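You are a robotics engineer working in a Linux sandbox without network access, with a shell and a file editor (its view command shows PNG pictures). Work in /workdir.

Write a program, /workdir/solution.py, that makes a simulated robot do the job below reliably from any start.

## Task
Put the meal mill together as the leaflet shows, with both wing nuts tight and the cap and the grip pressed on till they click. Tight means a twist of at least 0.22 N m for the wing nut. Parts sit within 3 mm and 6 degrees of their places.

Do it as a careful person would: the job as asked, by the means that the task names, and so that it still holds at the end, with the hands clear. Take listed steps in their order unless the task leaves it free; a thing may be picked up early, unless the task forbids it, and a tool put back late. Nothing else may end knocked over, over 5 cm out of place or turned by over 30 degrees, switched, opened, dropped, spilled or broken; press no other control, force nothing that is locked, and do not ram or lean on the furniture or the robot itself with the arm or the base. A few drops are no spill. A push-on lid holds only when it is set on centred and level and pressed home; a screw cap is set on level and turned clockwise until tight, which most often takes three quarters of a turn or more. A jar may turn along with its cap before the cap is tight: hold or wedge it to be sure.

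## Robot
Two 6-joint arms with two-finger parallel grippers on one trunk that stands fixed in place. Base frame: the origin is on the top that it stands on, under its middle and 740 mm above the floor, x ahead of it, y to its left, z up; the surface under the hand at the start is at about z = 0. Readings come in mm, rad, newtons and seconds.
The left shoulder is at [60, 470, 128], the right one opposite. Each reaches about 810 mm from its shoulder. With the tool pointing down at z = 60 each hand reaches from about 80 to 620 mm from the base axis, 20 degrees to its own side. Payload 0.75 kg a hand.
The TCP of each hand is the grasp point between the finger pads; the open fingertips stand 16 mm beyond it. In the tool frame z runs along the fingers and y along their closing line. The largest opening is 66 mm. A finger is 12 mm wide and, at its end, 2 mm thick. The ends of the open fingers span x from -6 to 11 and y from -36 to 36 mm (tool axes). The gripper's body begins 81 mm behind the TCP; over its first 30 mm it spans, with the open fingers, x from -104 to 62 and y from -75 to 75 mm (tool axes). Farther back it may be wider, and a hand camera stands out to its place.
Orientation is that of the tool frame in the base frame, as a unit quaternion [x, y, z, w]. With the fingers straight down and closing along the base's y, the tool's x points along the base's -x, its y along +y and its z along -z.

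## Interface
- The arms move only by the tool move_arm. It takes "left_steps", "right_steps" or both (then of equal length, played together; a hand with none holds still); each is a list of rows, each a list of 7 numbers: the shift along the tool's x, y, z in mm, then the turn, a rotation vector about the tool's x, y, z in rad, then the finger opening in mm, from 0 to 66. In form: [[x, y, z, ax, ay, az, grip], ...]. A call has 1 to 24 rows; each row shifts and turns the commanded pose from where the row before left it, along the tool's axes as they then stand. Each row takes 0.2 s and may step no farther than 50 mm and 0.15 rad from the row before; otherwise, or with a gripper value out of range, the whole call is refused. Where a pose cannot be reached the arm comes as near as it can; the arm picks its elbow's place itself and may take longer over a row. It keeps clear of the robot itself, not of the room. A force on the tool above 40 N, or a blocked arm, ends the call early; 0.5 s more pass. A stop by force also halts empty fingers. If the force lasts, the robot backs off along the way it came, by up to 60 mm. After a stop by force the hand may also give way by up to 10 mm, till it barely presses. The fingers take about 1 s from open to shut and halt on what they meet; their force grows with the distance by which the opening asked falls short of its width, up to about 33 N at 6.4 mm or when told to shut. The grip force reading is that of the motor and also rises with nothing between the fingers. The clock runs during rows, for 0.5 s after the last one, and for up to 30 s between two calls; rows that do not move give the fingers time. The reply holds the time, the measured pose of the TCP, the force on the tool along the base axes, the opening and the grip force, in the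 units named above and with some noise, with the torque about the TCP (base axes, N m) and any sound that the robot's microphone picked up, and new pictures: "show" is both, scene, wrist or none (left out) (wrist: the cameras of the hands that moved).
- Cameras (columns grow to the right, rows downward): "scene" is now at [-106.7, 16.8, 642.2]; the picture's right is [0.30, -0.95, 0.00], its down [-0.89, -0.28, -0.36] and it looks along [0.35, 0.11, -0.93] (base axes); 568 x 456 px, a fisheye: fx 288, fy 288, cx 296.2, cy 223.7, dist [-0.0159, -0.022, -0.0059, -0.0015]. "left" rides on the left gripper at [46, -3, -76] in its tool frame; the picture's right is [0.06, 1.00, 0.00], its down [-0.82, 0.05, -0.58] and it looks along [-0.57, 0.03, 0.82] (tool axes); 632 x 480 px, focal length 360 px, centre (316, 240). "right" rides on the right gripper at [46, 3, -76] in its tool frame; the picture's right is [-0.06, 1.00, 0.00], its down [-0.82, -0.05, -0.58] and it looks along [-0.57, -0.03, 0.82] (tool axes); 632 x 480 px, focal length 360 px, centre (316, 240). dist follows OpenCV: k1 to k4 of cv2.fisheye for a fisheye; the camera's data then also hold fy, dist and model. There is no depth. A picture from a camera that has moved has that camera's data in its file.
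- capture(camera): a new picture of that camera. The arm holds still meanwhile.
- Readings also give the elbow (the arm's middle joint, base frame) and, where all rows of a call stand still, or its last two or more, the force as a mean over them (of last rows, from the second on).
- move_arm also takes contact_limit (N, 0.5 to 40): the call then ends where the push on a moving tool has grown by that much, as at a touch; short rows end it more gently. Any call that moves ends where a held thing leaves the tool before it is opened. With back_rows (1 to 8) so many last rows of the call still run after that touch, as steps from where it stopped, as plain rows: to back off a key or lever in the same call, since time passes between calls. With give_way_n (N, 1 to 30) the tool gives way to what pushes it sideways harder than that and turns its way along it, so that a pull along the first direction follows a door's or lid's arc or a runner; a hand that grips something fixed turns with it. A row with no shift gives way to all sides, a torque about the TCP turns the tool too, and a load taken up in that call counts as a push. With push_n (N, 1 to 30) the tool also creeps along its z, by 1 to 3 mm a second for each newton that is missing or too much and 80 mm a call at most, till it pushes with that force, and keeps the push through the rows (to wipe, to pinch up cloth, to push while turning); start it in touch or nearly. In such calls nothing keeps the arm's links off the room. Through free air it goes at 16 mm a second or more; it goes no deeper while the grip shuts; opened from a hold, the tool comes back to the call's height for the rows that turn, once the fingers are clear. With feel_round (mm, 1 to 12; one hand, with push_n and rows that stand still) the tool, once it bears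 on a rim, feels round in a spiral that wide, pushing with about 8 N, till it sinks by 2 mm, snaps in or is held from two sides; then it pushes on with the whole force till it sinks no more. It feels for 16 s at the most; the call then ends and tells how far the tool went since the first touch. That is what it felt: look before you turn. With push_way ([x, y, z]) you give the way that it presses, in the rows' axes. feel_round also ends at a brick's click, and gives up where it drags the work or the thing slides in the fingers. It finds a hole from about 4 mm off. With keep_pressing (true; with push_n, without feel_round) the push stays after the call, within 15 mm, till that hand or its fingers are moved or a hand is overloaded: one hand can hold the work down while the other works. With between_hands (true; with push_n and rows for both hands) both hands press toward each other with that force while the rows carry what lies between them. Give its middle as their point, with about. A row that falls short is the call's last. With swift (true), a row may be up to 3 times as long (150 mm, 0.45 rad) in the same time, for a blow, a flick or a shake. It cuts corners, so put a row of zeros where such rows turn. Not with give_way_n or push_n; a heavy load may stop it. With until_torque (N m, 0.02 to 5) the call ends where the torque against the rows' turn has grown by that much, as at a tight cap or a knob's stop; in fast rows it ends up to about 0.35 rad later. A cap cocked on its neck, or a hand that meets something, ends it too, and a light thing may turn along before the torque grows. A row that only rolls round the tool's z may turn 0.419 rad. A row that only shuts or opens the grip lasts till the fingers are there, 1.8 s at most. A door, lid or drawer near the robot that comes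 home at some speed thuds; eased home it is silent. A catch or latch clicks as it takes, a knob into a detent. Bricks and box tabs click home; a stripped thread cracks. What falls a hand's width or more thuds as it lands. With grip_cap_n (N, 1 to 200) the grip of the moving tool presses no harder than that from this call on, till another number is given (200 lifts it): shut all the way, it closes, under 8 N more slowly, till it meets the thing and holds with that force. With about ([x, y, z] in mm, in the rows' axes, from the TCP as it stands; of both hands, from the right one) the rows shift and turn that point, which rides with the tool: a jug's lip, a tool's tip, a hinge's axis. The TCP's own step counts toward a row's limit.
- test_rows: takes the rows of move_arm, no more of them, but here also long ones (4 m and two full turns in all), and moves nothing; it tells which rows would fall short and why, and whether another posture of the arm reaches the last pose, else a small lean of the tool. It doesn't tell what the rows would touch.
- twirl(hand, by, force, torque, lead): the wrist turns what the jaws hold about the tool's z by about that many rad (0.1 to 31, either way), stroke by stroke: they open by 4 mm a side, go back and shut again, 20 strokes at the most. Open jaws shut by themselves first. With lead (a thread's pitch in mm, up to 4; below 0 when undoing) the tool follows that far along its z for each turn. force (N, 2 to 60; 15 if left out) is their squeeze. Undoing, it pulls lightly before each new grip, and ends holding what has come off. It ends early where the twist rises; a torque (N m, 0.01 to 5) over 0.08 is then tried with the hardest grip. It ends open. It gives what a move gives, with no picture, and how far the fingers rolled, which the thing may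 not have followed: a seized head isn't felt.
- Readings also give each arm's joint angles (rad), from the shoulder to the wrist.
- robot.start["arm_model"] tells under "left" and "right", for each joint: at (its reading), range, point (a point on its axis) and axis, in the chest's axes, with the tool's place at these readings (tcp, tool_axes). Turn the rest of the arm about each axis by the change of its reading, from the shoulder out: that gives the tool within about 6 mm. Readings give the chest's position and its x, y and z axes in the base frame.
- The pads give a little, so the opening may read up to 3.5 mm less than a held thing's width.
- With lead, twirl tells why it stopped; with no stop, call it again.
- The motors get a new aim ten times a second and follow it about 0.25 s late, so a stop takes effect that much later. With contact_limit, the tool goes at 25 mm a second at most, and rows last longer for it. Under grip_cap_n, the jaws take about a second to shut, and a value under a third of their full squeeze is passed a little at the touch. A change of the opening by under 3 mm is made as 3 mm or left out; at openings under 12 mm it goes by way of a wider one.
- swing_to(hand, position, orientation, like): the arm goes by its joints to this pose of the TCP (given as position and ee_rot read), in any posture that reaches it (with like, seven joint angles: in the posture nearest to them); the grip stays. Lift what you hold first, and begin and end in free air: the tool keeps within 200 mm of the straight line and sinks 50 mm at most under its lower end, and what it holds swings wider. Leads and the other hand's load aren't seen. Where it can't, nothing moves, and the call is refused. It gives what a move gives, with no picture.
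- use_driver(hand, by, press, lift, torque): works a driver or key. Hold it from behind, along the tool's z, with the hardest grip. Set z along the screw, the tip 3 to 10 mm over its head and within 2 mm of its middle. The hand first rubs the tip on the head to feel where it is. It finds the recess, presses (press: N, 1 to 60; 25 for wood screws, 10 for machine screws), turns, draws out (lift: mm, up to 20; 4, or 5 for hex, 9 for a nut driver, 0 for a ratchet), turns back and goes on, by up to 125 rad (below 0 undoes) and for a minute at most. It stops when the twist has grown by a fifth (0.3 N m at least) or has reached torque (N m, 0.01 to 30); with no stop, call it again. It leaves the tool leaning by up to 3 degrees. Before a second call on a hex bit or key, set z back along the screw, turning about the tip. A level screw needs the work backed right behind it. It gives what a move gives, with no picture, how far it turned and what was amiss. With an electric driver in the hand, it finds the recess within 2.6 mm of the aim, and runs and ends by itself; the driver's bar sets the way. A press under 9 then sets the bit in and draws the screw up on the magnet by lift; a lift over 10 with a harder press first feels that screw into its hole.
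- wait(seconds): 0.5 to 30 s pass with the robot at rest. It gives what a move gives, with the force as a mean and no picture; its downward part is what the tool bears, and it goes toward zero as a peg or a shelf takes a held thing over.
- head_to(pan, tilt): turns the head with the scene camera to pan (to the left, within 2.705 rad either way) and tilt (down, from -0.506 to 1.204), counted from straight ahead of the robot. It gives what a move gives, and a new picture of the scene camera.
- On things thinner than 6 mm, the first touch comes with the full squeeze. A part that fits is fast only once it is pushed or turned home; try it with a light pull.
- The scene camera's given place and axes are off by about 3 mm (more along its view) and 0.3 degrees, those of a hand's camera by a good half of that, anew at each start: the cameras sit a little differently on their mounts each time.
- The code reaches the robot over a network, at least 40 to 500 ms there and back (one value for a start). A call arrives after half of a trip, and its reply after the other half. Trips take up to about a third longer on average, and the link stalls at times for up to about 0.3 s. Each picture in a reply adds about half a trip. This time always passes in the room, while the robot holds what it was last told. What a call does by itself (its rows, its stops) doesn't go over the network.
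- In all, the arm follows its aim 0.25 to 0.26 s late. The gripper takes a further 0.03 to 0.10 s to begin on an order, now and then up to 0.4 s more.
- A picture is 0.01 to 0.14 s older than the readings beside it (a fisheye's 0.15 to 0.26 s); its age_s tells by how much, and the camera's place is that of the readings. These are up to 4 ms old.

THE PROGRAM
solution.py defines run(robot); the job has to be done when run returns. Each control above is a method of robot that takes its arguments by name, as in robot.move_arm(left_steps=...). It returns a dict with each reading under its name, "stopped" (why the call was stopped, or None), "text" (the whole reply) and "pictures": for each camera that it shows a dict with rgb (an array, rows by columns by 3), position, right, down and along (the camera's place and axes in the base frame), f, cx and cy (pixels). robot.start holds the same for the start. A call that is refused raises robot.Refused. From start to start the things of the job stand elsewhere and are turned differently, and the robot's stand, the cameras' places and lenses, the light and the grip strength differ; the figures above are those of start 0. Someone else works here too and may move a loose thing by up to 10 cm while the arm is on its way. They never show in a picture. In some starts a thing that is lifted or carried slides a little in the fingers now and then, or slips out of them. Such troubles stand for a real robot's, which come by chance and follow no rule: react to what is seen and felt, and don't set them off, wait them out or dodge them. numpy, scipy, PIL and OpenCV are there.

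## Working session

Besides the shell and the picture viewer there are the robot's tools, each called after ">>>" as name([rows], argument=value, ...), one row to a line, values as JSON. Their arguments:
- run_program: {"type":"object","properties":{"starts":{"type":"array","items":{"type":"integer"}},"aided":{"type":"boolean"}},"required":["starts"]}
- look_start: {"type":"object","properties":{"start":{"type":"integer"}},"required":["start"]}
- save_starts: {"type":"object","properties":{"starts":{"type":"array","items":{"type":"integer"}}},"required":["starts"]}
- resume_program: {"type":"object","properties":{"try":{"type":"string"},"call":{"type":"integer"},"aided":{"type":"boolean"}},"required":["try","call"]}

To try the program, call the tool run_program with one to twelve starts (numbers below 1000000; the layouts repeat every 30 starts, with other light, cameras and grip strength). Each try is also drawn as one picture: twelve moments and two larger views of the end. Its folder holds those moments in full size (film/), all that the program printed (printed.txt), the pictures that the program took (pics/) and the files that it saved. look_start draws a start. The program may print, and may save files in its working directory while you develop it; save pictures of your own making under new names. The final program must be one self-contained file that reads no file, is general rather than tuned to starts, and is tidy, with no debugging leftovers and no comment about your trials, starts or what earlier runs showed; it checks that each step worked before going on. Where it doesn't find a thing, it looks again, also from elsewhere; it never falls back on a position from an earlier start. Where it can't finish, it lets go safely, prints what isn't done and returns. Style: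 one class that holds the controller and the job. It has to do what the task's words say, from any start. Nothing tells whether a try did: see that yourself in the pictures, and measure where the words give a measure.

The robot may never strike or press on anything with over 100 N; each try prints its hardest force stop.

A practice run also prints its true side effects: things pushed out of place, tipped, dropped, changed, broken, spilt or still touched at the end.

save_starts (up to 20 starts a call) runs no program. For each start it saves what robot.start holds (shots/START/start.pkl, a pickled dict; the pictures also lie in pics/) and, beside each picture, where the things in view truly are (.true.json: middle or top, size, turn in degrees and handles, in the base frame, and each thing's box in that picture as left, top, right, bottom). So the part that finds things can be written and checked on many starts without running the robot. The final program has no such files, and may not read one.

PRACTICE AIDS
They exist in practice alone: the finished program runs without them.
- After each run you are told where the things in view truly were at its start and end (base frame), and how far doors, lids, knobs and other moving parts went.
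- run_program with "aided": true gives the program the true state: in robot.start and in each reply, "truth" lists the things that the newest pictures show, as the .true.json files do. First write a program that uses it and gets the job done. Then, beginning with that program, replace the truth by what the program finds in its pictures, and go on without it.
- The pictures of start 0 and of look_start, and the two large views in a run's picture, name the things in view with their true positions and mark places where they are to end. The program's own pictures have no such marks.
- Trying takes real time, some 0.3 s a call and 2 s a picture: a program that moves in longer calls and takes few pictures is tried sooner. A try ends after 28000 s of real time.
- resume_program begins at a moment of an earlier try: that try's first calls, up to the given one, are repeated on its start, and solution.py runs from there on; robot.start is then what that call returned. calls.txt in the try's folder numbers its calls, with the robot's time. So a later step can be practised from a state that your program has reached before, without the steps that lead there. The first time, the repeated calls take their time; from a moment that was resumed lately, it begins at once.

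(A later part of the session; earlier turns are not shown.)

```bash
cd /workdir && cat src/e_look.py
```

```text
    # ----------------------------------------------------------------------- looking

    def look(self, camera):
        """Takes a picture and gives it its true pose, its edges and its colours."""
        picture = self.robot.capture(camera=camera)['pictures'][camera]
        image = cv2.GaussianBlur(picture['rgb'].astype(np.float32), (0, 0), 0.7)
        view = Record(camera=camera, image=image, focal=picture['f'], dist=picture.get('dist'),
                      centre=np.array([picture['cx'], picture['cy']]) - 0.5, pose=camera_pose(picture), screens=[])
        if camera in SIDE:
            arm = self.arms[camera]
            view.joints, view.pose = arm.joints, self.pose_at(camera) @ arm.lens
            view.screens.append(facing(solid(*fingers(arm.opening, 0.9)), inv(arm.lens)))
        view.screens += [facing(self.arm_mesh(hand), inv(view.pose)) for hand in SIDE if hand != camera]
        self.digest(view)
        return view

    def digest(self, view):
        view.clear = np.ones(view.image.shape[:2], np.float32)
        for screen in view.screens:
            view.clear *= 1 - silhouette(view, screen)
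        view.edges = edge_map(view.image) * view.clear[..., None]
        spots = self.shown(view, view.pose, WORK_AREA + (self.mill.pose[:3, 3] if self.mill else (300, 0, 0)))[1]
        if len(spots) > 15 or view.camera not in self.table_colour:
            self.table_colour[view.camera] = np.median(view.image[spots[:, 1], spots[:, 0]], axis=0)
        view.colours = colour_maps(view.image, view.clear, self.table_colour[view.camera])

    @staticmethod
    def shown(view, pose, points, border=4):
        """Which points this view's camera would show from a pose, and their pixels."""
        seen = placed(inv(pose), points)
        pixels = np.round(project(view, seen).clip(-9, 9999)).astype(int)
        shown = (seen[:, 2] > 1) & in_picture(view, pixels, border)
        shown[shown] = view.clear[pixels[shown, 1], pixels[shown, 0]] > 0
        return shown, pixels[shown]

    def viewpoints(self, hand, target, distances, elevations, rolls=(0,), turn=15):
        """The joint positions at which the hand's camera looks at a point."""
        distance, elevation, heading, roll = np.array(
            list(product(distances, elevations, range(0, 360, turn), rolls)), float).T
        tools = pointing(radians(heading), radians(55 - elevation)) @ rz(radians(roll))
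        cameras = tools @ self.arms[hand].lens
        tools[:, :3, 3] = target - cameras[:, :3, 3] - cameras[:, :3, 2] * distance[:, None]
        joints = self.joints_for(hand, tools)
        return joints[joint_room(joints) > 0.05]

    def face(self, hand, target, radius, distances, elevations, cost_of, keep_off=(), floor=50.0):
        """Takes the hand's camera to a clear view of a point. cost_of judges the lines of sight."""
        arm = self.arms[hand]
        choices = self.viewpoints(hand, target, distances, elevations)
        eyes = (self.pose_at(hand, choices) @ arm.lens)[:, :3, 3]
        costs = cost_of(target - eyes) + norm((choices - arm.joints) * JOINT_LEVER, axis=1) / 1800
        points = np.concatenate([self.obstacles(hand), *keep_off])
        around = points[norm(points - target, axis=1) > radius] - target
        tries = 3
        for i in np.argsort(costs):
            ray = unit(eyes[i] - target)
            ahead = around[(around @ ray > 0) & (around @ ray < norm(eyes[i] - target))]
            if (tries and norm(np.cross(ahead, ray), axis=1).min(initial=99) > 9
                    and self.clearance(hand, choices[i], points, FULL_OPENING, floor, 22) >= 22
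                    and self.allowed(hand, choices[i])):
                arm.order, tries = FULL_OPENING, tries - 1
                if self.travel(hand, choices[i]):
                    return True
        return False

    # ------------------------------------------------------------------- calibrating

    def find_mill(self):
        """Finds the mill's body, the largest red thing, with the head's camera."""
        kind = KINDS['mill']
        for pan, tilt in ((0.0, 1.1), (0.3, 0.95), (-0.3, 0.95)):
            self.note(self.robot.head_to(pan=pan, tilt=tilt))
            view = self.look('scene')
            spots = ground(view, np.dstack(np.indices(view.clear.shape)[::-1]), 40)
            red = (view.colours['red'] > 0.5) & (abs(spots - (375, 0, 40)) < (275, 450, 1)).all(2)
            count, _, sizes, centres = cv2.connectedComponentsWithStats(
                cv2.morphologyEx(red.astype(np.uint8), cv2.MORPH_OPEN, np.ones((5, 5))))
            if count > 1:
                x, y, _ = ground(view, centres[1 + sizes[1:, cv2.CC_STAT_AREA].argmax()], 45)
                mill = Record(name='mill', kind=kind, seated=True)
                starts = [shift(x, y) @ rz(radians(yaw)) for yaw in range(-40, 41, 10)]
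                locate([view], mill, starts, 30, (10, 10, 0, 0, 0, 0.2))
                if mill.score > 0.4:
                    self.mill = mill
                    self.things.append(mill)
                    return True
        return False

    def find_clutter(self):
        """Finds the tall things at the back of the table, which the arms have to keep off."""
        view = self.look('scene')
        spots = list(product(range(400, 800, 90), range(-630, 631, 90)))
        for name, yaws in (('leaflet', range(-45, 46, 15)), ('tin', [0])):
            thing = Record(name=name, kind=KINDS[name], seated=False)
            starts = [shift(x, y) @ rz(radians(yaw)) for x, y in spots for yaw in yaws]
            locate([view], thing, starts, 60, (20, 20, 0, 0, 0, 0.2), keep=5)
            if thing.score > 0.25:
                self.things.append(thing)

    def fit_lens(self, hand, views):
        """Finds where the camera truly sits on the hand, from the open fingers in its pictures."""
        arm, steps = self.arms[hand], []
        for view in views:
            seen = Record(**{**vars(view), 'pose': arm.given_lens, 'screens': [], 'edges': edge_map(view.image)})
            tips = Record(kind=Record(mesh=solid(*fingers(FULL_OPENING, 0, FINGER)), colour=None), pose=np.eye(4))
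            offset, _ = best_shift(seen, tips.kind, tips.pose, 20)
            free = loose(seen, (2, 2, 2, 0.003, 0.003, 0.003), seen.pose)
            free.step[:2] = -offset * 100 / seen.focal
            seen.pose = seen.pose @ nudge(free.step)
            refine([seen], [tips], [free], (10, 6, 4, 3, 2, 2))
            steps.append(free.step)
        arm.lens = arm.given_lens @ nudge(np.median(steps, axis=0))

    def sight_mill(self, view, reach):
        """Finds the mill in a hand's picture and keeps that for the calibration."""
        mill = self.mill
        offset, _ = best_shift(view, mill.kind, mill.pose, reach)
        view.pose = view.pose @ nudge([0, 0, 0, offset[1] / view.focal, -offset[0] / view.focal, 0])
        refine([view], [mill], [loose(view, (30, 30, 30, 0.2, 0.2, 0.2), mill.pose @ shift(z=70))],
               (14, 10, 7, 5, 3, 2, 2))
        if mill.fit > 0.4 and mill.count > 300:
            self.sightings.append((view.camera, view.joints, inv(view.pose) @ mill.pose))

    def fit_arms(self):
        """Finds the joint offsets, the hands' mounts and the mill's pose that suit all sightings."""
        first, middle = self.mill.pose, shift(z=70)

        def apply(x):
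            self.mill.pose = shift(x[0], x[1]) @ first @ rz(x[2] / 300)
            for (hand, arm), (offsets, mount, base) in zip(self.arms.items(), x[3:].reshape(2, 3, 6)):
                shoulder = shift(*SHOULDER[hand])
                arm.offsets, arm.mount = offsets / 150, nudge(mount / (3, 3, 3, 1000, 1000, 1000))
                arm.base = shoulder @ nudge(base / (5, 5, 5, 1500, 1500, 1500)) @ inv(shoulder)

        def residuals(x):
            apply(x)
            errors = np.array([inv(self.mill.pose @ middle) @ self.pose_at(hand, joints) @ self.arms[hand].lens
                               @ seen @ middle for hand, joints, seen in self.sightings])
            return np.r_[(step_of(errors) * (1, 1, 1, 120, 120, 120)).ravel(), 0.06 * x]

        result = least_squares(residuals, np.zeros(39), loss='soft_l1')
        apply(result.x)
        return result.fun[:-39].reshape(-1, 6)

    def tour(self, hand, goals):
        """Takes a picture from each of some joint positions high over the table."""
        arm, goals, views = self.arms[hand], list(goals), []
        while goals:
            goal = goals.pop(int(norm((goals - arm.joints) * JOINT_LEVER, axis=1).argmin()))
            if self.travel(hand, goal, 35):
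                views.append(self.look(hand))
        self.park(hand)
        return views

    def calibrate(self):
        """Shows the mill to each hand's camera from widely different postures. Returns the views."""
        views = []
        for hand in SIDE:
            points, choices = self.obstacles(hand), []
            for distance in range(280, 700, 50):
                if len(choices) < 120 or distance < 450:
                    choices += [q for q in self.viewpoints(hand, placed(self.mill.pose, (0, 0, 70)), [distance],
                                                           range(15, 90, 8), (-30, 0, 30))
                                if self.clearance(hand, q, points, floor=225) >= 36]
            choices, chosen = np.array(choices), [self.arms[hand].joints]
            for _ in range(9):
                chosen.append(choices[norm(choices[:, None] - chosen, axis=2).min(1).argmax()])
            own = self.tour(hand, chosen[1:])
            for view in own:
                self.sight_mill(view, 60)
            self.fit_lens(hand, own)
            self.arms[hand].view = Record(**{key: vars(own[0])[key] for key in ('image', 'clear', 'focal', 'centre', 'dist')})
            views += own
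        for again in (True, False):
            self.misfit = self.fit_arms()
            self.sightings = []
            for view in views:
                view.pose = self.pose_at(view.camera, view.joints) @ self.arms[view.camera].lens
                if again:
                    self.sight_mill(view, 12)
        return views

    # ----------------------------------------------------------------- finding things

    def covered(self, view, pose, spots):
        """Which spots this view's camera would show well from a pose."""
        rays = pose[:3, 3] - spots
        return self.shown(view, pose, spots, 30)[0] & (norm(rays, axis=1) < 560) & (unit(rays)[:, 2] > 0.7)

    def survey(self, views):
        """Adds views from above till they show each spot of the work area twice."""
        spots = placed(self.mill.pose, WORK_AREA)
        for hand in SIDE:
            own = spots[:, 1] * SIDE[hand] < 20
            points = self.obstacles(hand)
            choices = np.concatenate([self.viewpoints(hand, spot, (400,), (65, 85), turn=45)
                                      for spot in spots[own][::5]])
            cover = np.array([self.covered(self.arms[hand].view, pose, spots) & own
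                              for pose in self.pose_at(hand, choices) @ self.arms[hand].lens])
            need, goals = 2.0 - sum((self.covered(view, view.pose, spots) for view in views), 0 * spots[:, 0]), []
            while len(goals) < 9:
                gains = cover @ need.clip(0, 2) ** 2 * self.random.uniform(0.9, 1.0, len(cover))
                best = gains.argmax()
                if gains[best] < 12:
                    break
                if self.clearance(hand, choices[best], points, floor=215) >= 36:
                    goals.append(choices[best])
                    need -= cover[best]
                cover[norm(choices - choices[best], axis=1) < 0.25] = False
            views += self.tour(hand, goals)
        self.floor = 0.0
        return views

    def levels_at(self, name, point):
        """The heights at which a thing of this name could rest near a point."""
        levels = {0.0, 12.0} if name == 'bridge' else {0.0}
        for thing in self.things:
            if thing.name in SHELVES and name not in SHELVES:
                *size, level = SHELVES[thing.name]
                if (abs(placed(inv(thing.pose), point)[:2]) < np.add(size, 8)).all():
                    levels.add(level)
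        return levels

    def fitted(self, views, name, middle, reach, slack=0.0):
        """A thing of this name for each way in which it can rest near a point, fitted to the views."""
        kind, trials, lean = KINDS[name], [], 0.002
        groups = [resting_poses(kind, *middle[:2], level, int(np.clip(300 / kind.radius, 4, 18)), [rest])
                  for level in self.levels_at(name, middle) for rest in kind.rests]
        if name == 'shaft' and middle[2] > 60:
            upright = Record(kind=kind, pose=shift(*middle[:2], 6))
            groups, lean = [[pose @ rz(yaw) for pose in leaning_poses(upright, (9,)) for yaw in (0, 0.5, 1.0)]], 0.02
        for starts in groups:
            trials.append(Record(name=name, kind=kind, seated=False, sure=False))
            trials[-1].views = locate(views, trials[-1], starts, reach, (5, 5, 0.3, lean, lean, 0.2),
                                      keep=2 + 3 * (lean > 0.01), slack=slack)
        return trials

    def weigh(self, views, name, middle):
        """A thing of this name near a point, placed and scored by the views that show it best."""
        radius = KINDS[name].radius
        ring = (middle + circle(min(radius * 0.6, 40), 0, 8))[None]
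        merits = [sample(view, view.open, ring).mean() ** 2 * scale_at(view, middle)
                  * unit(view.pose[:3, 3] - middle)[2] for view in views]
        views = [views[i] for i in np.argsort(merits)[:-5:-1] if merits[i] > 0.3 * max(merits)]
        leads = []
        for thing in self.fitted(views[:1], name, middle, 6 + radius / 4) if views else ():
            doubt = 0.12 * sum(n == name and norm(spot - middle_of(thing)) < 15 for n, spot in self.misses)
            doubt += 0.15 * (name == 'shaft' and middle[2] < 60)
            del thing.views
            leads.append(Record(name=name, thing=thing, views=views, doubt=doubt,
                                score=match(views, thing.kind, thing.pose, 3) - doubt))
        return max(leads, key=lambda lead: lead.score, default=Record(name=name, score=0.0))

    def find(self, views, names):
        """Finds things of these names in the views and adds them to the known ones."""
        low, high = placed(self.mill.pose, WORK_AREA).min(0) - 60, placed(self.mill.pose, WORK_AREA).max(0) + 60
        cells = np.dstack(np.meshgrid(*(np.arange(low[i], high[i], CELL) for i in (0, 1)), indexing='ij'))
        for view in views:
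            view.open = view.clear * ~cover(view, Record(kind=Record(mesh=FEET), pose=np.eye(4)))
            for thing in self.things:
                if thing.name not in SHELVES or thing is self.mill:
                    view.open *= ~cover(view, thing, 10)
                    explain(view, thing)
        names = list(names)
        for shelves, least in ((True, 0.2), (False, 0.4), (False, 0.2)):
            leads = self.leads(views, [name for name in names if (name in SHELVES) == shelves], cells)
            while True:
                lead = max((t for t in leads if t.name in names and t.score > least),
                           key=lambda t: t.score, default=None)
                if lead is None:
                    break
                thing, before = lead.thing, lead.score
                lead.score = thing.score = match(lead.views, thing.kind, thing.pose, 3) - lead.doubt
                if lead.score > before - 0.01:
                    self.adopt(thing, views)
                    names.remove(thing.name)
                    lead.score = 0.0

    def leads(self, views, names, cells):
        """Things of these names, weighed at the spots where their colours show."""
        votes, leads = {}, []
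        for name in dict.fromkeys(names):
            kind = KINDS[name]
            heights = (40,) if name == 'hopper' else (12, 30) if kind.radius < 25 else (12,)
            for z in heights:
                if (kind.colour, z) not in votes:
                    votes[kind.colour, z] = colour_vote(views, kind.colour, np.insert(cells, 2, z, axis=2))
            spots = likely_spots(kind, [votes[kind.colour, z] for z in heights], cells, 7)
            if name == 'shaft':
                spots[:0] = [placed(t.pose, (0, y, 104)) for t in self.all_named('block') for y in (-30, 30)]
            for number, spot in enumerate(spots):
                leads.append(self.weigh(views, name, spot))
                if kind.radius > 60 and number and max(t.score for t in leads if t.name == name) > 0.42:
                    break
        return leads

    def adopt(self, thing, views):
        """Adds a thing to the known ones, so that nothing else is seen in its place."""
        self.things.append(thing)
        for view in views:
            if thing.name not in SHELVES:
                explain(view, thing)
            else:
                view.colours['brown'] *= ~cover(view, thing)
        if thing.name == 'bridge' and thing.pose[2, 3] > 6 and not self.all_named('rest'):
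            self.things.append(Record(name='rest', kind=KINDS['rest'], seated=False, pose=shift(z=-12) @ thing.pose))

    def all_named(self, name):
        return [thing for thing in self.things if thing.name == name]

    def missing(self):
        """The names of the parts that have not been found."""
        names = [step.name for step in STAGES]
        for thing in self.things:
            if thing.name in names:
                names.remove(thing.name)
        return names

    def forget(self, thing):
        """Drops a part that is no longer where it was, and notes that place."""
        self.things = [other for other in self.things if other is not thing]
        self.misses.append((thing.name, middle_of(thing)))

    def views_of(self, middle, radius, distance, elevation, count=1, earlier=()):
        """Pictures of a point on the table, from as many sides."""
        views = list(earlier)

        def cost_of(rays):
            steep = abs(np.degrees(np.arcsin(unit(rays)[:, 2])) + elevation) / 40
            alike = sum((unit(rays) @ view.pose[:3, 2] - 0.7).clip(0, 1) * 8 for view in views)
            return steep + alike + norm(rays, axis=1) / 150 + self.random.uniform(0, 0.1, len(rays))

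        for _ in range(count):
            for hand in sorted(SIDE, key=lambda hand: norm(SHOULDER[hand] - middle)):
                self.park(OTHER[hand])
                if self.face(hand, middle, radius, distance + np.array([0, 40, 90]), (42, 54, 64, 75, 85), cost_of):
                    views.append(self.look(hand))
                    break
        return views

    def search(self, name, everywhere):
        """Looks for a lost part around where it was last, or on the whole table."""
        spots = [spot for missed, spot in self.misses if missed == name]
        if everywhere or not spots:
            for hand in SIDE:
                self.park(hand)
                self.open_to(hand, FULL_OPENING)
            views = self.survey([])
        else:
            views = self.views_of(spots[-1] * (1, 1, 0), 90, 340, 78, 3)
        self.find(views, self.missing())

    def recognise(self, views, names, middle):
        """The thing, of any of these names, that close views show near a point. The first name is likeliest."""
        best = max((trial for name, way in product(names, (1, -1))
                    for trial in self.fitted(views[::way], name, middle, 12 + KINDS[names[0]].radius / 4, SLACK)),
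                   key=lambda trial: trial.score + 0.02 * (trial.name == names[0]))
        if best.kind.order in (2, 4) and abs(best.pose[2, 2]) > 0.9:
            best_turn(best.views, best)
            locate(views, best, [best.pose], 1, (2, 2, 0.5, 0.002, 0.002, 0.05), slack=SLACK)
        if 0.2 < best.score < 0.55 and best.name != 'shaft':
            leaning = Record(**vars(best))
            locate(views, leaning, leaning_poses(best), 5, (5, 5, 3, 0.1, 0.1, 0.2), keep=5, slack=SLACK)
            best = leaning if leaning.score > best.score + 0.1 else best
        del best.views
        return best

    def inspect(self, thing):
        """Looks closely at a loose part, and finds out what it is and how it rests.

        Returns whether it is the part that it was taken for.
        """
        name, kind, middle, views = thing.name, thing.kind, middle_of(thing), []
        for elevation in (62, 62) if name == 'shaft' else (75, 45):
            views = self.views_of(middle, kind.radius + 12, 130 + kind.radius * 1.3, elevation, earlier=views)
        if not views:
            return False
        doubted = self.missing() + [t.name for t in self.things if t.kind.grips and not t.sure]
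        rivals = {other for other in doubted if other != name and KINDS[other].colour == kind.colour
                  and 0.6 < KINDS[other].radius / kind.radius < 1.6 and kind.radius < 45 and not thing.sure}
        best = self.recognise(views, [name, *sorted(rivals)], middle)
        if best.score < 0.35:
            self.forget(thing)
            return False
        if best.name != name and best.name not in self.missing():
            double = min((t for t in self.all_named(best.name) if not t.sure), key=lambda t: t.score)
            double.name, double.kind = name, kind
        vars(thing).update(vars(best), sure=True)
        return best.name == name
```

```bash
cd /workdir && cat src/f_plan.py src/b_models.py
```

```text
    # ---------------------------------------------------------------------- planning

    def named(self, name):
        return self.all_named(name)[0]

    def seat_of(self, step):
        return self.named(step.base).pose @ step.seat

    def way_of(self, step):
        return self.mill.pose[:3, :3] @ step.way

    def pan_corridor(self):
        """Points on the table in front of the mill, where the pan has to pass."""
        return placed(self.mill.pose, list(product(range(-190, -50, 5), range(-30, 31, 5), [10])))

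    def free_places(self, thing):
        """Some poses on the table, well apart, in which a part could be set down."""
        kind, spots = thing.kind, placed(self.mill.pose, WORK_AREA)
        spots = spots[(spots[:, 0] > 80) & (spots[:, 0] < 560) & (abs(WORK_AREA[:, 1]) < 440)]
        points = np.r_[self.fixtures([thing]), placed(self.mill.pose, [circle(r, 0, 60) for r in (60, 115)])[0:2].reshape(-1, 3)]
        if not any(pan.seated for pan in self.all_named('pan')):
            points = np.r_[points, self.pan_corridor(), self.pan_corridor() - (30, 0, 0)]
        near = cKDTree(points[points[:, 2] < 260, :2])
        room = near.query(spots[:, :2])[0]
        merit = np.where(room > 30, room.clip(0, 90 + kind.radius) - 0.12 * abs(spots[:, 1]), -np.inf)
        places = []
        for _ in range(12):
            if merit.max() > -np.inf:
                spot = spots[merit.argmax()]
                merit[norm(spots - spot, axis=1) < 100] = -np.inf
                places += [pose for pose in resting_poses(kind, *spot[:2], step=30) if pose[2, 2] > -0.9
                           and near.query(placed(pose, kind.cloud[::5])[:, :2])[0].min() > 20]
        return places

    def first_costs(self, hand, tools, grips, rise):
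        """The least that grips at these tool poses can cost: by reach, lean and the table alone."""
        costs = np.full(tools.shape[:-2], np.inf)
        lowest = (tools[..., 2, :3] @ HAND_CORNERS.T.astype(tools.dtype)).min(-1) + tools[..., 2, 3]
        widths = np.array([grip.width for grip in grips])[:, None]
        slant = abs(tools[..., 2, 1])
        fine = (lowest - slant * (widths / 2 + 7) > 1.2) & (slant < 0.5) & (tools[..., 2, 2] < 0.2)
        room = np.minimum(joint_room(self.joints_for(hand, tools[fine])),
                          joint_room(self.joints_for(hand, shift(*rise) @ tools[fine])))
        costs[fine] = np.where(room > 0.02, 0.03 / (room.clip(0, 1) + 0.05), np.inf)
        return costs + 2 * slant * (widths > 5) + np.array([grip.cost for grip in grips])[:, None] / 2

    def least_gap(self, hand, poses, points, opening):
        """The least clearance at some tool poses; the test ends at the first one that fails."""
        least = 12.0
        for joints in self.joints_for(hand, np.array(poses)):
            if joint_room(joints) < -0.05:
                return 0.0
            least = min(least, self.clearance(hand, joints, points, opening, enough=least))
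            if least < 1.2:
                return 0.0
        return least

    def table_cost(self, hand, kind, pose, grip, points):
        """What the lack of room adds to the cost of a grip on a part that rests at this pose."""
        tool, opening = pose @ grip.pose, min(FULL_OPENING, grip.width + 14)
        poses = [tool @ shift(z=-back) for back in (0, 20, grip.run_up)]
        least = self.least_gap(hand, poses, np.r_[points, placed(pose, kind.cloud).astype(np.float32)], opening)
        least = min(least, self.least_gap(hand, [shift(z=35) @ tool], points, grip.width))
        return 2.5 / least if least > 1.2 else np.inf

    def seat_cost(self, hand, step, seat, grip, points):
        """The same for a part on its way to the seat; also how far before it to let go."""
        way, kind, best = self.way_of(step), KINDS[step.name], (np.inf, 0.0)
        for drop in np.linspace(0, step.drop, int(step.drop / 4) + 2):
            pose = shift(*(-drop * way)) @ seat
            tool = pose @ grip.pose
            least = self.least_gap(hand, [tool @ shift(z=-back) for back in (0, 20, grip.run_up - 15)], points,
                                   min(FULL_OPENING, grip.width + 9))
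            if least > 1.2:
                best = min(best, (2.5 / least + drop / 15, drop))
            if least > 5:
                break
        if best[0] < np.inf:
            poses = [shift(*(-ahead * way)) @ seat @ grip.pose
                     for ahead in np.linspace(step.entry, best[1], int(step.entry / 25) + 2)[:-1]]
            least = self.least_gap(hand, poses, points, grip.width)
            best = (best[0] + 2.5 / least if least > 1.2 else np.inf, best[1])
        return best

    def plan(self, thing, step=None, without=()):
        """The first of the cheapest moves that bring a part to its seat, or just to a free spot.

        On its way the part may be set down on the table, to turn it or to change hands.
        """
        kind, grips, hands = thing.kind, thing.kind.grips, list(SIDE)
        points = self.fixtures([thing, *without])
        poses = np.array([grip.pose for grip in grips])[:, None]
        turns = rz(np.arange(kind.order) * 2 * pi / kind.order)
        places = [thing.pose, *self.free_places(thing)]
        # costs[place, hand, grip, turn] start as lower bounds, and are made true where they matter.
        costs = np.array([[self.first_costs(hand, place @ turns @ poses, grips, (0, 0, 35)) for hand in hands]
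                          + np.array(0.8 * (place[2, 2] < 0.9)) for place in places])
        costs += np.array([[1.5 * sum(failure == (hand, id(grip)) for failure in self.failures) for grip in grips]
                           for hand in hands])[..., None]
        tables, allowed = Record(costs=costs, least=costs.min(-1), known=np.zeros(costs.shape, bool)), set()
        if step:
            seats = self.seat_of(step) @ rz(np.arange(step.order) * 2 * pi / step.order)
            costs = np.array([self.first_costs(hand, seats @ poses, grips, -step.entry * self.way_of(step))
                              for hand in hands]) + self.seat_bias(step, seats, poses)
            goals = Record(costs=costs, least=costs.min(-1), known=np.zeros(costs.shape, bool))
            drops = np.zeros(costs.shape)
        for count in range(4000):
            # values[n][hand, grip] is the cost still to come for a held part, with n more stops allowed.
            values = [goals.least if step else tables.least[1:].min(0, initial=np.inf)]
            stops = []
            for _ in range(3 if step else 0):
                onward = (tables.least[1:] + values[-1]).min((1, 2), initial=np.inf)
                stops.append(tables.least[1:] + onward[:, None, None] + 2.5)
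                values.append(np.minimum(values[0], stops[-1].min(0, initial=np.inf)))
            place, chain = 0, []
            for level in range(len(values) - 1, -1, -1):
                total = tables.least[place] + values[level]
                h, g = np.unravel_index(total.argmin(), total.shape)
                if np.isinf(total[h, g]):
                    return None
                chain.append((place, h, g, tables.costs[place, h, g].argmin()))
                if step and values[level][h, g] == values[0][h, g]:
                    chain.append((h, g, goals.costs[h, g].argmin()))
                    break
                place = 1 + (stops[level - 1] if step else tables.least[1:])[:, h, g].argmin()
                chain.append((place, h, g, tables.costs[place, h, g].argmin()))
            unknown = [at for at in chain if not (tables if len(at) == 4 else goals).known[at]]
            for at in unknown:
                (h, g, k), book = at[-3:], tables if len(at) == 4 else goals
                if book is tables:
                    extra = self.table_cost(hands[h], kind, places[at[0]] @ turns[k], grips[g], points)
                else:
                    extra, drops[at] = self.seat_cost(hands[h], step, seats[k], grips[g], points)
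                book.costs[at] += max(extra - (0.4 if book is tables else 0.8) - count / 250, -0.1)
                book.known[at], book.least[at[:-1]] = True, book.costs[at[:-1]].min()
            for at in chain[:2] * (not unknown):
                if len(at) == 4 and at not in allowed:
                    hand, tool = hands[at[1]], places[at[0]] @ turns[at[3]] @ grips[at[2]].pose
                    allowed.add(at)
                    if not all(self.allowed(hand, self.joints_for(hand, tool @ shift(z=-back))) for back in (0, 55)):
                        tables.costs[at], unknown = np.inf, [at]
                        tables.least[at[:-1]] = tables.costs[at[:-1]].min()
            if not unknown:
                (_, h, g, k), end = chain[:2]
                final = len(end) == 3
                return Record(hand=hands[h], grip=grips[g], turn=turns[k], final=final, moves=len(chain) // 2,
                              goal=inv(self.seat_of(step)) @ seats[end[-1]] if final
                              else places[end[0]] @ turns[end[-1]], drop=drops[end] if final else 0.0)
        return None

    def seat_bias(self, step, seats, poses):
        """What a stage adds to the cost of each grip and turn at its seat."""
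        if step.name == 'crank':
            return np.where(seats[:, :3, 0] @ self.mill.pose[:3, 1] < -0.7, 0.0, np.inf)
        if step.name == 'pan':
            return np.where(poses[..., 1, 3] < -25, 0.0, np.inf)
        return np.where(abs(poses[..., 2, 1]) < 0.6, 0.0, np.inf)

    def loose_parts(self, but=None):
        return [thing for thing in self.things if thing.kind.grips and not thing.seated and thing is not but]

    def blocker(self, thing, step):
        """The loose part that leaves no room to move this one, if there is such a part."""
        near = cKDTree(placed(thing.pose, thing.kind.cloud))
        if step and step.name == 'pan':
            near = cKDTree(np.r_[near.data, self.pan_corridor()])
        others = sorted(self.loose_parts(thing), key=lambda t: near.query(placed(t.pose, t.kind.cloud))[0].min())
        if self.plan(thing, step, others):
            return next(t for i, t in enumerate(others) if self.plan(thing, step, others[:i + 1]))
        return None

    def can_pick(self, thing, points):
        """Whether some hand could take a part up among these points."""
        kind = thing.kind
        poses = thing.pose @ rz(np.arange(kind.order) * 2 * pi / kind.order)
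        for hand in SIDE:
            costs = self.first_costs(hand, poses @ np.array([grip.pose for grip in kind.grips])[:, None], kind.grips,
                                     (0, 0, 35))
            if any(self.table_cost(hand, kind, poses[k], kind.grips[g], points) < np.inf
                   for g, k in zip(*np.nonzero(costs < np.inf))):
                return True
        return False

    def misplaced(self):
        """The loose parts that lie in the pan's way, or that the growing mill would put out of reach."""
        corridor, points = cKDTree(self.pan_corridor()[:, :2]), self.fixtures(self.loose_parts())
        seats, found = {'mill': self.mill.pose}, []
        for step in STAGES:
            for thing in self.all_named(step.name) * (step.name not in seats and step.name != 'pan'):
                if not thing.seated and (corridor.query(placed(thing.pose, thing.kind.cloud)[:, :2])[0].min() < 8
                                         or not self.can_pick(thing, points)):
                    found.append(thing)
            seats[step.name] = seats[step.base] @ step.seat
            points = np.r_[points, placed(seats[step.name], KINDS[step.name].cloud).astype(np.float32)]
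        return found


# -------------------------------------------------------------------------- the hand

FINGER = ((-30, -15.2, 18.1, 2.8, 19.6), (16, -1.3, 8.5, -0.4, 1.3))      # z, x from, to, y from, to
FINGER_ROOT = ((-75, -24, 24, 4, 24), (-44, -27, 27, 3, 24), (-30, -18, 19, 2.8, 20))
HAND_BOXES = ((-22, 22, -76, 76, -108, -75), (20, 66, -13, 13, -92, -66), (-105, -25, -28, 28, -138, -91),
              (-33, 33, -32, 32, -235, -81))


def finger_loft(sections, opening, side=1, grow=0.0):
    return capped(*(rectangle(x0 - grow, x1 + grow,
                              *sorted(side * (opening / 2 + y) for y in (y0 - grow, y1 + grow)),
                              z + grow * (z > 0)) for z, x0, x1, y0, y1 in sections))


def fingers(opening, grow=0.0, sections=FINGER_ROOT[:2] + FINGER):
    return [finger_loft(sections, opening, side, grow) for side in (-1, 1)]


def planes_of(lofts):
    """The bounding planes of each loft's convex hull, as one padded array."""
    planes = [np.unique(ConvexHull(loft.reshape(-1, 3)).equations.round(6), axis=0) for loft in lofts]
    return np.array([np.resize(p, (max(map(len, planes)), 4)) for p in planes], np.float32)


HAND_BODY = [box(*size) for size in HAND_BOXES]
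BODY_PLANES = planes_of(HAND_BODY)
FINGER_PLANES = planes_of([finger_loft(FINGER, 0), finger_loft(FINGER_ROOT, 0)])
HAND_CLOUD = cloud_of(solid(*HAND_BODY, *fingers(FULL_OPENING)), 10)
HAND_CORNERS = np.unique(np.concatenate([loft[1:-1].reshape(-1, 3) for loft in (*HAND_BODY, *fingers(1.0))]), axis=0)


def within(points, low, high):
    """The points that lie inside a box."""
    (x, y, z), low, high = points.T, np.float32(low), np.float32(high)
    return points.take(np.flatnonzero((x > low[0]) & (x < high[0]) & (y > low[1]) & (y < high[1])
                                      & (z > low[2]) & (z < high[2])), axis=0)


def gap(points, planes):
    """The least distance, or somewhat less, of any of the points from any of the hulls."""
    if not len(points):
        return np.inf
    flat = planes.reshape(-1, 4)
    return float((flat[:, :3] @ points.T + flat[:, 3:]).reshape(*planes.shape[:2], -1).max(1).min())


def rod(start, end, radius):
    """The loft of a rod of the robot."""
    axis = unit(np.subtract(end, start))
    u = unit(np.cross(axis, (0.3, 0.5, 0.8)))
    ring = circle(radius, 0, int(radius / 2))[:, :2] @ [u, np.cross(axis, u)]
    return np.linspace(start, end, int(norm(np.subtract(end, start)) / 14) + 2)[:, None] + ring


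FEET = solid(rod((-10, 0, -10), (-70, 0, 680), 42), lathe((58, 0), (58, 60), (0, 60)),
             *(lathe((112, 0), (112, 14), (72, 16), (72, 85), (60, 90), (60, 165), (0, 165)) + shoulder * (1, 1, 0)
               for shoulder in SHOULDER.values()))
FEET_CLOUD = cloud_of(FEET, 10)
```

```bash
cd /workdir && cat src/g_work.py
```

```text
    # ---------------------------------------------------------------------- handling

    def track(self, hand, view):
        """Finds, in the hand's own picture, how its load lies in the fingers."""
        arm, tool = self.arms[hand], self.pose_at(hand)
        load, sigma, pinch = arm.load, (1.5, 0.5, 1.5, 0.02, 0.06, 0.03), tool @ shift(3, 0, 9)
        slid = Record(**vars(load))
        improve([view], load, sigma, pinch, hops_for(load.kind, (0, 2.5), (2, 2.5), (4, 0.1)))
        if load.fit < 0.6:
            starts = [pinch @ shift(z=z) @ ry(tilt) @ inv(pinch) @ slid.pose
                      for z in (-5, 0, 5) for tilt in np.linspace(-0.6, 0.6, 13)]
            locate([view], slid, starts, 8, (3, 3, 3, 0.05, 0.05, 0.05), level=False, keep=5)
            improve([view], slid, sigma, pinch, hops_for(load.kind, (4, 0.06)))
            if slid.fit > load.fit + 0.06:
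                load.pose, load.fit = slid.pose, slid.fit
        arm.held = inv(tool) @ load.pose
        return load.fit

    def check_hold(self, hand):
        """Looks whether the load has shifted in the fingers and, if it has, notes its new place."""
        arm = self.arms[hand]
        held, kind = arm.held, arm.load.kind
        self.track(hand, self.look(hand))
        moved = norm(placed(arm.held, kind.cloud) - placed(held, kind.cloud), axis=1).mean()
        self.report('   hold moved %.1f' % moved, arm.load, self.pose_at(hand) @ held)
        if moved < 2 + kind.radius / 50:
            arm.held, arm.load.pose = held, self.pose_at(hand) @ held

    def side_views(self, hand, target, count):
        """Pictures of the work by the other hand, from sides well apart and clear of this hand's later poses."""
        arm, views = self.arms[hand], []
        own = unit(target - (self.pose_at(hand) @ arm.lens)[:3, 3])
        keep_off = [self.arm_cloud(hand, q) for q in self.joints_for(hand, np.array(arm.later)) if joint_room(q) > -0.5]

        def cost_of(rays):
            alike = sum((unit(rays[:, :2]) @ unit(view.pose[:2, 2])) ** 2 for view in views)
            return 4 * alike + (unit(rays) @ own) ** 2 + norm(rays, axis=1) / 150 + abs(unit(rays)[:, 2])

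        for _ in range(count):
            if self.face(OTHER[hand], target, 22, (180, 220, 270, 330), (8, 18, 30, 42), cost_of, keep_off, 90):
                views.append(self.look(OTHER[hand]))
        return views

    def turning_parts(self):
        """The shaft, once it is seated, and after it all that turns with it."""
        return sorted((t for t in self.things if t.seated and t.name in TURNING), key=lambda t: t.name != 'shaft')

    def move_shaft(self, pose):
        """Notes a new pose of the shaft, for the parts on it too."""
        change = pose @ inv(self.named('shaft').pose)
        for part in self.turning_parts():
            part.pose = change @ part.pose

    def upright_shaft(self):
        """The shaft's pose when it does not lean: in the middle of its bearing, and of the bridge."""
        foot, heading = self.mill.pose @ STAGES[1].seat, self.named('shaft').pose[:3, 0]
        x, y, z = next((placed(inv(foot), t.pose[:3, 3]) for t in self.all_named('bridge') if t.seated), (0, 0, 1))
        heading = heading @ foot[:3, :3]
        return foot @ nudge([0, 0, 0, -y / z, x / z, 0]) @ rz(np.arctan2(heading[1], heading[0]))

    def sight(self, hand, focus, thing=None, sides=2):
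        """Fits the cameras, the shaft and one more thing to pictures of the mill near a point.

        The thing is the hand's load, or else a part that is given.
        """
        arm = self.arms[hand]
        arm.trim = np.eye(4)
        views = [self.look(hand)]
        if thing is None:
            thing, sigma = arm.load, (2, 2, 2, 0.03, 0.03, 0.02)
            thing.pose = self.pose_at(hand) @ arm.held
            self.track(hand, views[0])
        else:
            sigma = (3, 3, 0.3, 0.003, 0.003, 0.02) if thing.name == 'pan' else (1, 1, 3, 0.02, 0.02, 0.1)
        views += self.side_views(hand, focus, sides)
        given, turning = views[0].pose, [t for t in self.turning_parts() if t is not thing]
        if turning:
            self.move_shaft(self.upright_shaft())
        groups = [joined([t for t in self.things if t.seated and t is not thing and t.name not in TURNING])]
        groups += [joined(turning)] if turning else []
        freedoms = [loose(view, (1, 1, 1, 0.004, 0.004, 0.004), shift(*focus)) for view in views]
        refine(views, groups[:1], freedoms, (6, 4, 3, 2), [*groups[1:], thing], focus)
        for shaft in groups[1:]:
            lean = 0.004 if any(t.name == 'bush' for t in turning) else 0.03
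            headings = [np.arctan2(*view.pose[1::-1, 2]) for view in views[1:] or views]
            leans = (lean, lean if abs(np.sin(headings[0] - headings[-1])) > 0.4 else 0.0007)
            foot = shift(*placed(shaft.pose, (0, 0, 15))) @ rz(headings[0])
            freedoms.append(loose(shaft, (0.1, 0.1, 0.5, *leans, 0.1), foot))
            hops = hops_for(KINDS['shaft'], *((3 + i, size * leans[i]) for size in (1.5, 0.7) for i in (0, 1)))
            improve(views, shaft, freedoms[-1].sigma, foot, hops, [groups[0], thing])
        if thing is arm.load:
            thing.pose = views[0].pose @ inv(given) @ thing.pose
        freedoms.append(loose(thing, sigma, shift(*middle_of(thing))))
        hops = hops_for(thing.kind, (0, 2.5), (1, 2.5), (2, 2.5))
        improve(views, thing, sigma, freedoms[-1].pivot, hops, groups)
        freedoms = [loose(free.item, free.sigma, free.pivot, free.pivot @ free.rest) for free in freedoms]
        refine(views, [*groups, thing], freedoms, (9, 6, 4, 3, 2, 2), focus=focus)
        if turning:
            pose = thing.pose
            self.move_shaft(groups[1].pose)
            thing.pose = pose
        tool = thing.pose @ inv(arm.held) if thing is arm.load else views[0].pose @ inv(arm.lens)
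        arm.trim = inv(self.pose_at(hand)) @ tool
        return views

    def grasp(self, thing, hand, grip):
        """Closes the hand, which stands before a part, on it. Returns whether it holds it."""
        arm, goal = self.arms[hand], thing.pose @ grip.pose
        self.straight(hand, goal @ shift(z=-12), 7)
        self.straight(hand, goal, 4)
        if self.error_from(hand, goal, goal[:3, 2]) > 1.5:
            self.settle(hand, goal, goal[:3, 2], tolerance=1.2, tries=2)
        self.report('grasp', Record(pose=self.pose_at(hand)), goal)
        self.open_to(hand, 0)
        if abs(arm.opening + 1.5 - grip.width) > 3 + grip.width / 8:
            self.report('bad width %.1f' % arm.opening, thing, thing.pose)
            self.release(hand, grip)
            return False
        arm.held = inv(self.pose_at(hand)) @ thing.pose
        arm.held[1, 3] = inv(grip.pose)[1, 3]
        arm.load, arm.width = thing, arm.opening
        return True

    def pick(self, thing, move):
        """Takes a part up from where it rests. Returns whether the hand holds it."""
        hand, grip, arm = move.hand, move.grip, self.arms[move.hand]
        thing.pose = thing.pose @ move.turn
        self.park(OTHER[hand])
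        poses = [thing.pose @ grip.pose @ shift(z=-back) for back in (0, 20, 32, grip.run_up)]
        openings = np.minimum(grip.width + np.array([32, 22, 14]), FULL_OPENING)
        gaps = [min(7, self.least_gap(hand, poses, self.fixtures([thing]), opening)) for opening in openings]
        arm.order = next(opening for opening, room in zip(openings, gaps) if room > gaps[-1] - 0.3)
        if not self.travel(hand, self.joints_for(hand, poses[-1])):
            return False
        self.straight(hand, poses[2])
        view, before = self.look(hand), thing.pose
        locate([view], thing, [before], 4, (1.5, 1.5, 0.7, 0.004, 0.004, 0.03), level=False)
        self.report('pre-grasp', thing, before)
        if thing.score < 0.25:
            thing.pose = before
            self.straight(hand, poses[-1])
            return False
        move.origin = thing.pose
        if not self.grasp(thing, hand, grip):
            return False
        self.straight(hand, shift(z=35) @ self.pose_at(hand), 6)
        before = thing.pose
        self.track(hand, self.look(hand))
        self.report('in hand', thing, before)
        return True

    def release(self, hand, grip):
        """Lets go and backs away."""
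        self.arms[hand].load = None
        self.open_to(hand, grip.width + 9)
        self.straight(hand, self.pose_at(hand) @ shift(z=15 - grip.run_up))

    def set_down(self, move, place):
        """Sets the load down at a resting pose. Returns whether it got there."""
        hand, arm = move.hand, self.arms[move.hand]
        thing = arm.load
        if not self.travel(hand, self.joints_for(hand, shift(z=35) @ place @ inv(arm.held))):
            return False
        self.track(hand, self.look(hand))
        goal = place @ inv(arm.held)
        self.straight(hand, shift(z=10) @ goal, 7)
        self.straight(hand, shift(z=-0.5) @ goal, 3, touching=True)
        self.report('set down', thing, place)
        self.release(hand, move.grip)
        thing.pose = place
        return True

    # ----------------------------------------------------------------------- fitting

    def before_seat(self, step, move, distance):
        """The pose of a part on its way, so far before its seat."""
        pose = self.seat_of(step) @ shift(*(-distance * step.seat[:3, :3].T @ step.way)) @ move.goal
        if step.name == 'bridge' and distance > 40:
            pose = shift(*(placed(self.named('shaft').pose, (0, 0, 196)) - self.mill.pose[:3, 3])[:2]) @ pose
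        return pose

    def tool_for(self, step, move, distance):
        return self.before_seat(step, move, distance) @ inv(self.arms[move.hand].held)

    def ahead(self, step, move):
        """How far the load has still to go."""
        return (self.seat_of(step) - self.arms[move.hand].load.pose)[:3, 3] @ self.way_of(step)

    def advance(self, step, move, distance, stride):
        """Moves the load on along its way, a stride at a time, till it is there or falls short."""
        ahead = self.ahead(step, move)
        for target in np.linspace(ahead, distance, int(abs(ahead - distance) / stride) + 2)[1:]:
            self.straight(move.hand, self.tool_for(step, move, target), 2.5, touching=True, onward=True)
            if self.ahead(step, move) - target > 4.5:
                break

    def wiggle(self, step, move):
        """Presses the load lightly on what stops it, while it circles and turns a little."""
        hand, share = move.hand, np.linspace(0, 1, 24)
        sway = 1.4 * np.sin(pi * share) * [np.cos(6 * pi * share), np.sin(6 * pi * share)]
        poses = (self.before_seat(step, move, self.ahead(step, move) - 3.5) @ shift(*sway)
                 @ rz(step.slew * np.sin(2 * pi * share)) @ inv(self.arms[hand].held))
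        path = self.joints_for(hand, poses)
        if joint_room(path).min() > -0.12:
            self.follow(hand, path, touching=True, onward=True)

    def aim_at(self, step, move, gate):
        """Lines the load up, by sight, just before a gate."""
        hand, way = move.hand, self.way_of(step)
        for _ in range(3):
            self.sight(hand, placed(self.before_seat(step, move, gate), step.nose))
            self.report('sighted', self.arms[hand].load, self.before_seat(step, move, gate + 4))
            if gate != step.gates[0]:
                self.right_shaft()
            goal = self.tool_for(step, move, gate + 4)
            error = self.error_from(hand, goal, way)
            miss = self.settle(hand, goal, way, 4.0)
            self.report('settled %.2f' % miss, self.arms[hand].load, self.before_seat(step, move, gate + 4))
            if error < 3:
                break

    def right_shaft(self):
        """Lets the part that is threaded on the loose shaft lead it upright."""
        if self.turning_parts() and not any(bush.seated for bush in self.all_named('bush')):
            self.move_shaft(self.upright_shaft())

    def pass_gate(self, step, move, gate):
        """Leads the load through a gate. Returns whether it got through."""
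        hand, past = move.hand, max(gate - 9, move.drop, step.click)
        for attempt in range(4):
            if gate == step.gates[0] or attempt:
                self.aim_at(step, move, gate)
            else:
                self.advance(step, move, gate + 3, 14)
            for wiggles in range(2):
                if wiggles:
                    self.wiggle(step, move)
                self.advance(step, move, past, 5)
                self.check_hold(hand)
                self.report('gate %d/%d short %.1f' % (gate, wiggles, self.ahead(step, move) - past), self.arms[hand].load, self.before_seat(step, move, gate))
                if self.ahead(step, move) < past + 3:
                    self.right_shaft()
                    return True
            self.straight(hand, shift(*(-8 * self.way_of(step))) @ self.pose_at(hand), 3, touching=True)
        return False

    def seat_error(self, step, move, thing):
        """Finds a part that was let go on the mill. Returns how far it stands off its seat."""
        thing.pose, sigma = self.before_seat(step, move, 0), (1, 1, 3, 0.02, 0.02, 0.1)
        views = self.sight(move.hand, middle_of(thing), thing, 1)
        best = thing.fit + 0.1, thing.pose
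        for distance in range(6, int(step.gates[0]) + 8, 6) if thing.fit < 0.55 else ():
            thing.pose = self.before_seat(step, move, distance)
            refine(views, [thing], [loose(thing, sigma)], (9, 5, 3, 2), [t for t in self.things if t.seated])
            best = max(best, (thing.fit, thing.pose), key=lambda trial: trial[0])
        thing.fit, thing.pose = best
        self.report('let go', thing, self.before_seat(step, move, 0))
        error = step_of(inv(self.before_seat(step, move, 0)) @ thing.pose)
        return max(abs(error[:3] @ move.goal[:3, :3].T @ step.seat[:3, :3].T @ step.way), 25 * norm(error[3:5]))

    def insert(self, step, move):
        """Brings the load to its seat and lets go of it there. Returns whether it sits there."""
        hand, arm = move.hand, self.arms[move.hand]
        thing, gate = arm.load, step.gates[0]
        entry = shift(z=30 * step.way[0]) @ self.tool_for(step, move, step.entry)
        if not self.travel(hand, self.joints_for(hand, entry)):
            return False
        self.straight(hand, self.tool_for(step, move, step.entry))
        arm.later = [self.tool_for(step, move, distance) @ shift(z=-back)
                     for distance, back in ((step.entry, 0), (gate, 0), (0, 0), (0, move.grip.run_up - 15))]
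        if step.entry > gate + 40:
            self.sight(hand, middle_of(thing), sides=1)
            self.report('entry', thing, self.before_seat(step, move, step.entry))
        self.straight(hand, self.tool_for(step, move, gate + 7), 5)
        for _ in range(3):
            try:
                gates = [gate for gate in step.gates if gate < self.ahead(step, move) + 3]
                if not all(self.pass_gate(step, move, gate) for gate in gates):
                    break
                self.advance(step, move, move.drop or step.click - 3, 10)
                self.report('seat', thing, self.before_seat(step, move, 0))
                slipped = False
            except InterruptedError as slip:
                print(slip)
                slipped = True
            self.release(hand, move.grip)
            error = self.seat_error(step, move, thing)
            if thing.fit < 0.45 and slipped:
                raise InterruptedError(f'the {thing.name} is not on its seat')
            if error < max(2.2, move.drop - 1) + step.click or thing.fit < 0.45:
                if thing.fit < 0.45:
                    thing.pose = self.before_seat(step, move, 0)
                thing.seated = True
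                return True
            self.open_to(hand, move.grip.width + 12)
            if not self.grasp(thing, hand, move.grip):
                return False
        self.straight(hand, self.tool_for(step, move, step.entry), 5, touching=True)
        self.straight(hand, entry)
        return False

    # --------------------------------------------------------------------- fastening

    def stand_over(self, thing, height, opening, offset=3.6):
        """Brings fingertips, as upright as can be, to a height on the axis of a part on the mill.

        Returns the hand that stands there, or None.
        """
        point = placed(thing.pose, (0, 0, height))
        for lean, hand in product(range(0, 31, 2), sorted(SIDE, key=lambda hand: norm(SHOULDER[hand] - point))):
            axes = pointing(np.arctan2(*(point - SHOULDER[hand])[1::-1]), radians(lean)) @ shift(-offset, 0, -16)
            poses = shift(*point) @ shift(z=np.array([0, 32])) @ axes
            if joint_room(self.joints_for(hand, poses)).min() > 0.04:
                break
        else:
            return None
        self.park(OTHER[hand])
        self.arms[hand].order = FULL_OPENING
        if not self.travel(hand, self.joints_for(hand, poses[1])):
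            return None
        self.arms[hand].later = [pose @ rz(roll) for pose in poses for roll in np.linspace(-2.8, 2.8, 9)]
        self.sight(hand, point, thing)
        self.open_to(hand, opening)
        goal = shift(*placed(thing.pose, (0, 0, height))) @ axes
        miss = self.settle(hand, goal, tolerance=0.8)
        self.report('over lean %d miss %.1f' % (lean, miss), Record(pose=self.pose_at(hand)), goal)
        return hand if miss < 2.5 else None

    def roll(self, hand, angle, pace=0.14, **options):
        """Turns the last joint alone, clockwise from above, to an angle. Returns whether it got there."""
        arm = self.arms[hand]
        goal = np.append(arm.stance[:5], SIDE[hand] * angle)
        first = np.append(arm.stance[:5], arm.goal[5])
        path = np.linspace(first, goal, int(abs(goal - first).max() / pace) + 2)[1:]
        return self.follow(hand, path, touching=True, onward=True, **options)

    def twist(self, hand):
        """The torque with which the work resists a clockwise turn."""
        return -np.dot(self.reply[hand + '_moment'], forward(hand, self.arms[hand].joints)[:3, 2])

    def tighten(self, nut):
        """Runs a wing nut down its post, with the fingers as a fork between its wings."""
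        bottom = self.named('bridge').pose[2, 3] + 10
        hand = self.stand_over(nut, bottom + 10.5 - nut.pose[2, 3], 50, 0.0)
        if not hand:
            return False
        arm, last, tight = self.arms[hand], 2.7, False
        arm.stance, wings = arm.goal, (inv(self.pose_at(hand)) @ nut.pose)[:2, 1]
        angle = (SIDE[hand] * arm.joints[5] + np.arctan2(wings[1], wings[0]) + 2.8) % pi - 2.8
        for stroke in range(16):
            self.roll(hand, angle)
            self.open_to(hand, 22)
            if not self.roll(hand, last, 0.07, until_torque=0.16):
                self.report('stop twist %.2f at %.2f' % (self.twist(hand), SIDE[hand] * arm.joints[5]), nut, nut.pose)
                for angle in np.arange(SIDE[hand] * arm.joints[5], last + 0.1, 0.025):
                    self.roll(hand, angle)
                    self.report('  twist %.2f at %.3f/%.3f' % (self.twist(hand), angle, SIDE[hand] * arm.joints[5]), nut, nut.pose)
                    tight = self.twist(hand) > TIGHT
                    if tight:
                        break
            self.report('stroke twist %.2f' % self.twist(hand), nut, nut.pose)
            self.roll(hand, SIDE[hand] * arm.joints[5] - 0.3)
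            self.open_to(hand, 50)
            self.peek(hand, nut)
            if tight:
                break
            angle = last - pi - 0.95
        self.straight(hand, shift(z=32) @ self.pose_at(hand))
        return self.confirm(nut, hand, bottom) and tight

    def peek(self, *_):
        pass

    def confirm(self, thing, hand, height):
        """Whether a part that was driven home is seen at this height."""
        self.open_to(hand, FULL_OPENING)
        start = shift(z=height - thing.pose[2, 3]) @ thing.pose
        thing.pose = start
        views = self.sight(hand, middle_of(thing), thing, 1)
        if thing.name == 'wing nut':
            locate(views, thing, start @ rz(np.arange(0, pi, 0.15)), 3, (0.5, 0.5, 3, 0.02, 0.02, 0.1), level=False)
        self.report('confirm', thing, start)
        return thing.pose[2, 3] < height + 2.0

    def press(self, step, thing):
        """Pushes on the top of a part with the closed fingers, by small steps, till it clicks."""
        hand = self.stand_over(thing, thing.kind.mesh.corners[:, 2].max() + 3, 0)
        if not hand:
            return False
        arm, clicks = self.arms[hand], self.clicks
        start, rest, push = self.pose_at(hand), np.array(self.reply[hand + '_wrist_force']), np.zeros(3)
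        for _ in range(50):
            clicked = self.clicks > clicks
            aside = 0.12 * (push[:2] - push[:2].clip(-3, 3))
            moved = self.send(hand, [shift(*aside, -2.5 if push[2] < 18 else -1.2) @ arm.aim])
            push = self.reply[hand + '_wrist_force'] - rest
            self.report('push %s' % push.round(), Record(pose=self.pose_at(hand)), start)
            if clicked or not moved or push[2] > 34 or norm((self.pose_at(hand) - start)[:2, 3]) > 6:
                break
        self.straight(hand, start, 3, touching=True, onward=True)
        self.straight(hand, shift(z=29) @ start)
        return self.confirm(thing, hand, self.seat_of(step)[2, 3]) and self.clicks > clicks

    def square_crank(self):
        """Turns the crank by its grip till it lies along the bridge, as in the leaflet."""
        grip, axis = self.named('grip'), self.mill.pose
        for _ in range(3):
            x, y, _ = placed(inv(axis), grip.pose[:3, 3])
            hand = abs(x) > 2 and self.stand_over(grip, 40, 48)
            if not hand:
                break
            x, y, _ = placed(inv(axis), grip.pose[:3, 3])
            turn = axis @ rz(np.arctan2(-x, -y)) @ inv(axis)
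            goal = turn @ self.pose_at(hand)
            self.open_to(hand, 0)
            self.straight(hand, goal, 2, touching=True, onward=True)
            self.release(hand, Record(width=40, run_up=55))
            self.move_shaft(turn @ self.named('shaft').pose)
            self.confirm(grip, hand, grip.pose[2, 3])

    # ----------------------------------------------------------------------- the job

    def report(self, *_):
        pass

    def fetch(self, step):
        """A loose part for a stage, just seen from near; None if none can be found."""
        side, searches = np.sign(step.seat[1, 3]), 0
        for _ in range(9):
            spare = [thing for thing in self.all_named(step.name) if not thing.seated]
            if not spare:
                self.search(step.name, searches % 2 == 1)
                searches += 1
                continue
            thing = max(spare, key=lambda thing: side * thing.pose[1, 3])
            if self.inspect(thing):
                return thing
        return None

    def handle(self, thing, step=None, depth=0):
        """Makes one move with a part, or with one that is in its way.

        Returns whether the part has come to its seat or, without a stage, to a free spot.
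        """
        move = self.plan(thing, step)
        if move is None:
            blocker = self.blocker(thing, step) if depth < 2 else None
            if blocker is not None and self.inspect(blocker):
                self.handle(blocker, None, depth + 1)
            return False
        try:
            if self.pick(thing, move):
                if self.insert(step, move) if move.final else self.set_down(move, move.goal):
                    return move.final or not step
                if self.arms[move.hand].load is not None and not self.set_down(move, move.origin):
                    raise RuntimeError(f'there is no way to put the {thing.name} down')
        except InterruptedError as slip:
            print(slip)
            self.straight(move.hand, shift(z=30) @ self.pose_at(move.hand))
            self.forget(thing)
            self.search(thing.name, False)
        else:
            self.failures.append((move.hand, id(move.grip)))
        return False

    def make_room(self):
        """Moves the parts that are in the way to free spots."""
        for _ in range(10):
            misplaced = self.misplaced()
            if not misplaced:
                break
            thing = misplaced[self.random.integers(len(misplaced))]
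            if self.inspect(thing):
                self.handle(thing)
            elif thing.name in self.missing():
                self.search(thing.name, False)

    def fit_part(self, step):
        """Does one stage of the leaflet. Returns whether it is done."""
        for _ in range(10):
            thing = self.fetch(step)
            if thing is None:
                return False
            clicks = self.clicks
            if self.handle(thing, step):
                if step.name == 'wing nut':
                    return any(self.tighten(thing) for _ in range(2))
                return not step.click or self.clicks > clicks or any(self.press(step, thing) for _ in range(3))
        return False

    def prepare(self):
        """Calibrates the arms and finds all things. Returns whether the mill was found."""
        if not self.find_mill():
            return False
        self.take_over()
        for hand in SIDE:
            self.park(hand)
        self.find_clutter()
        self.find(self.survey(self.calibrate()), ['block', 'board', *self.missing()])
        if self.missing():
            self.search(None, True)
        return True
```

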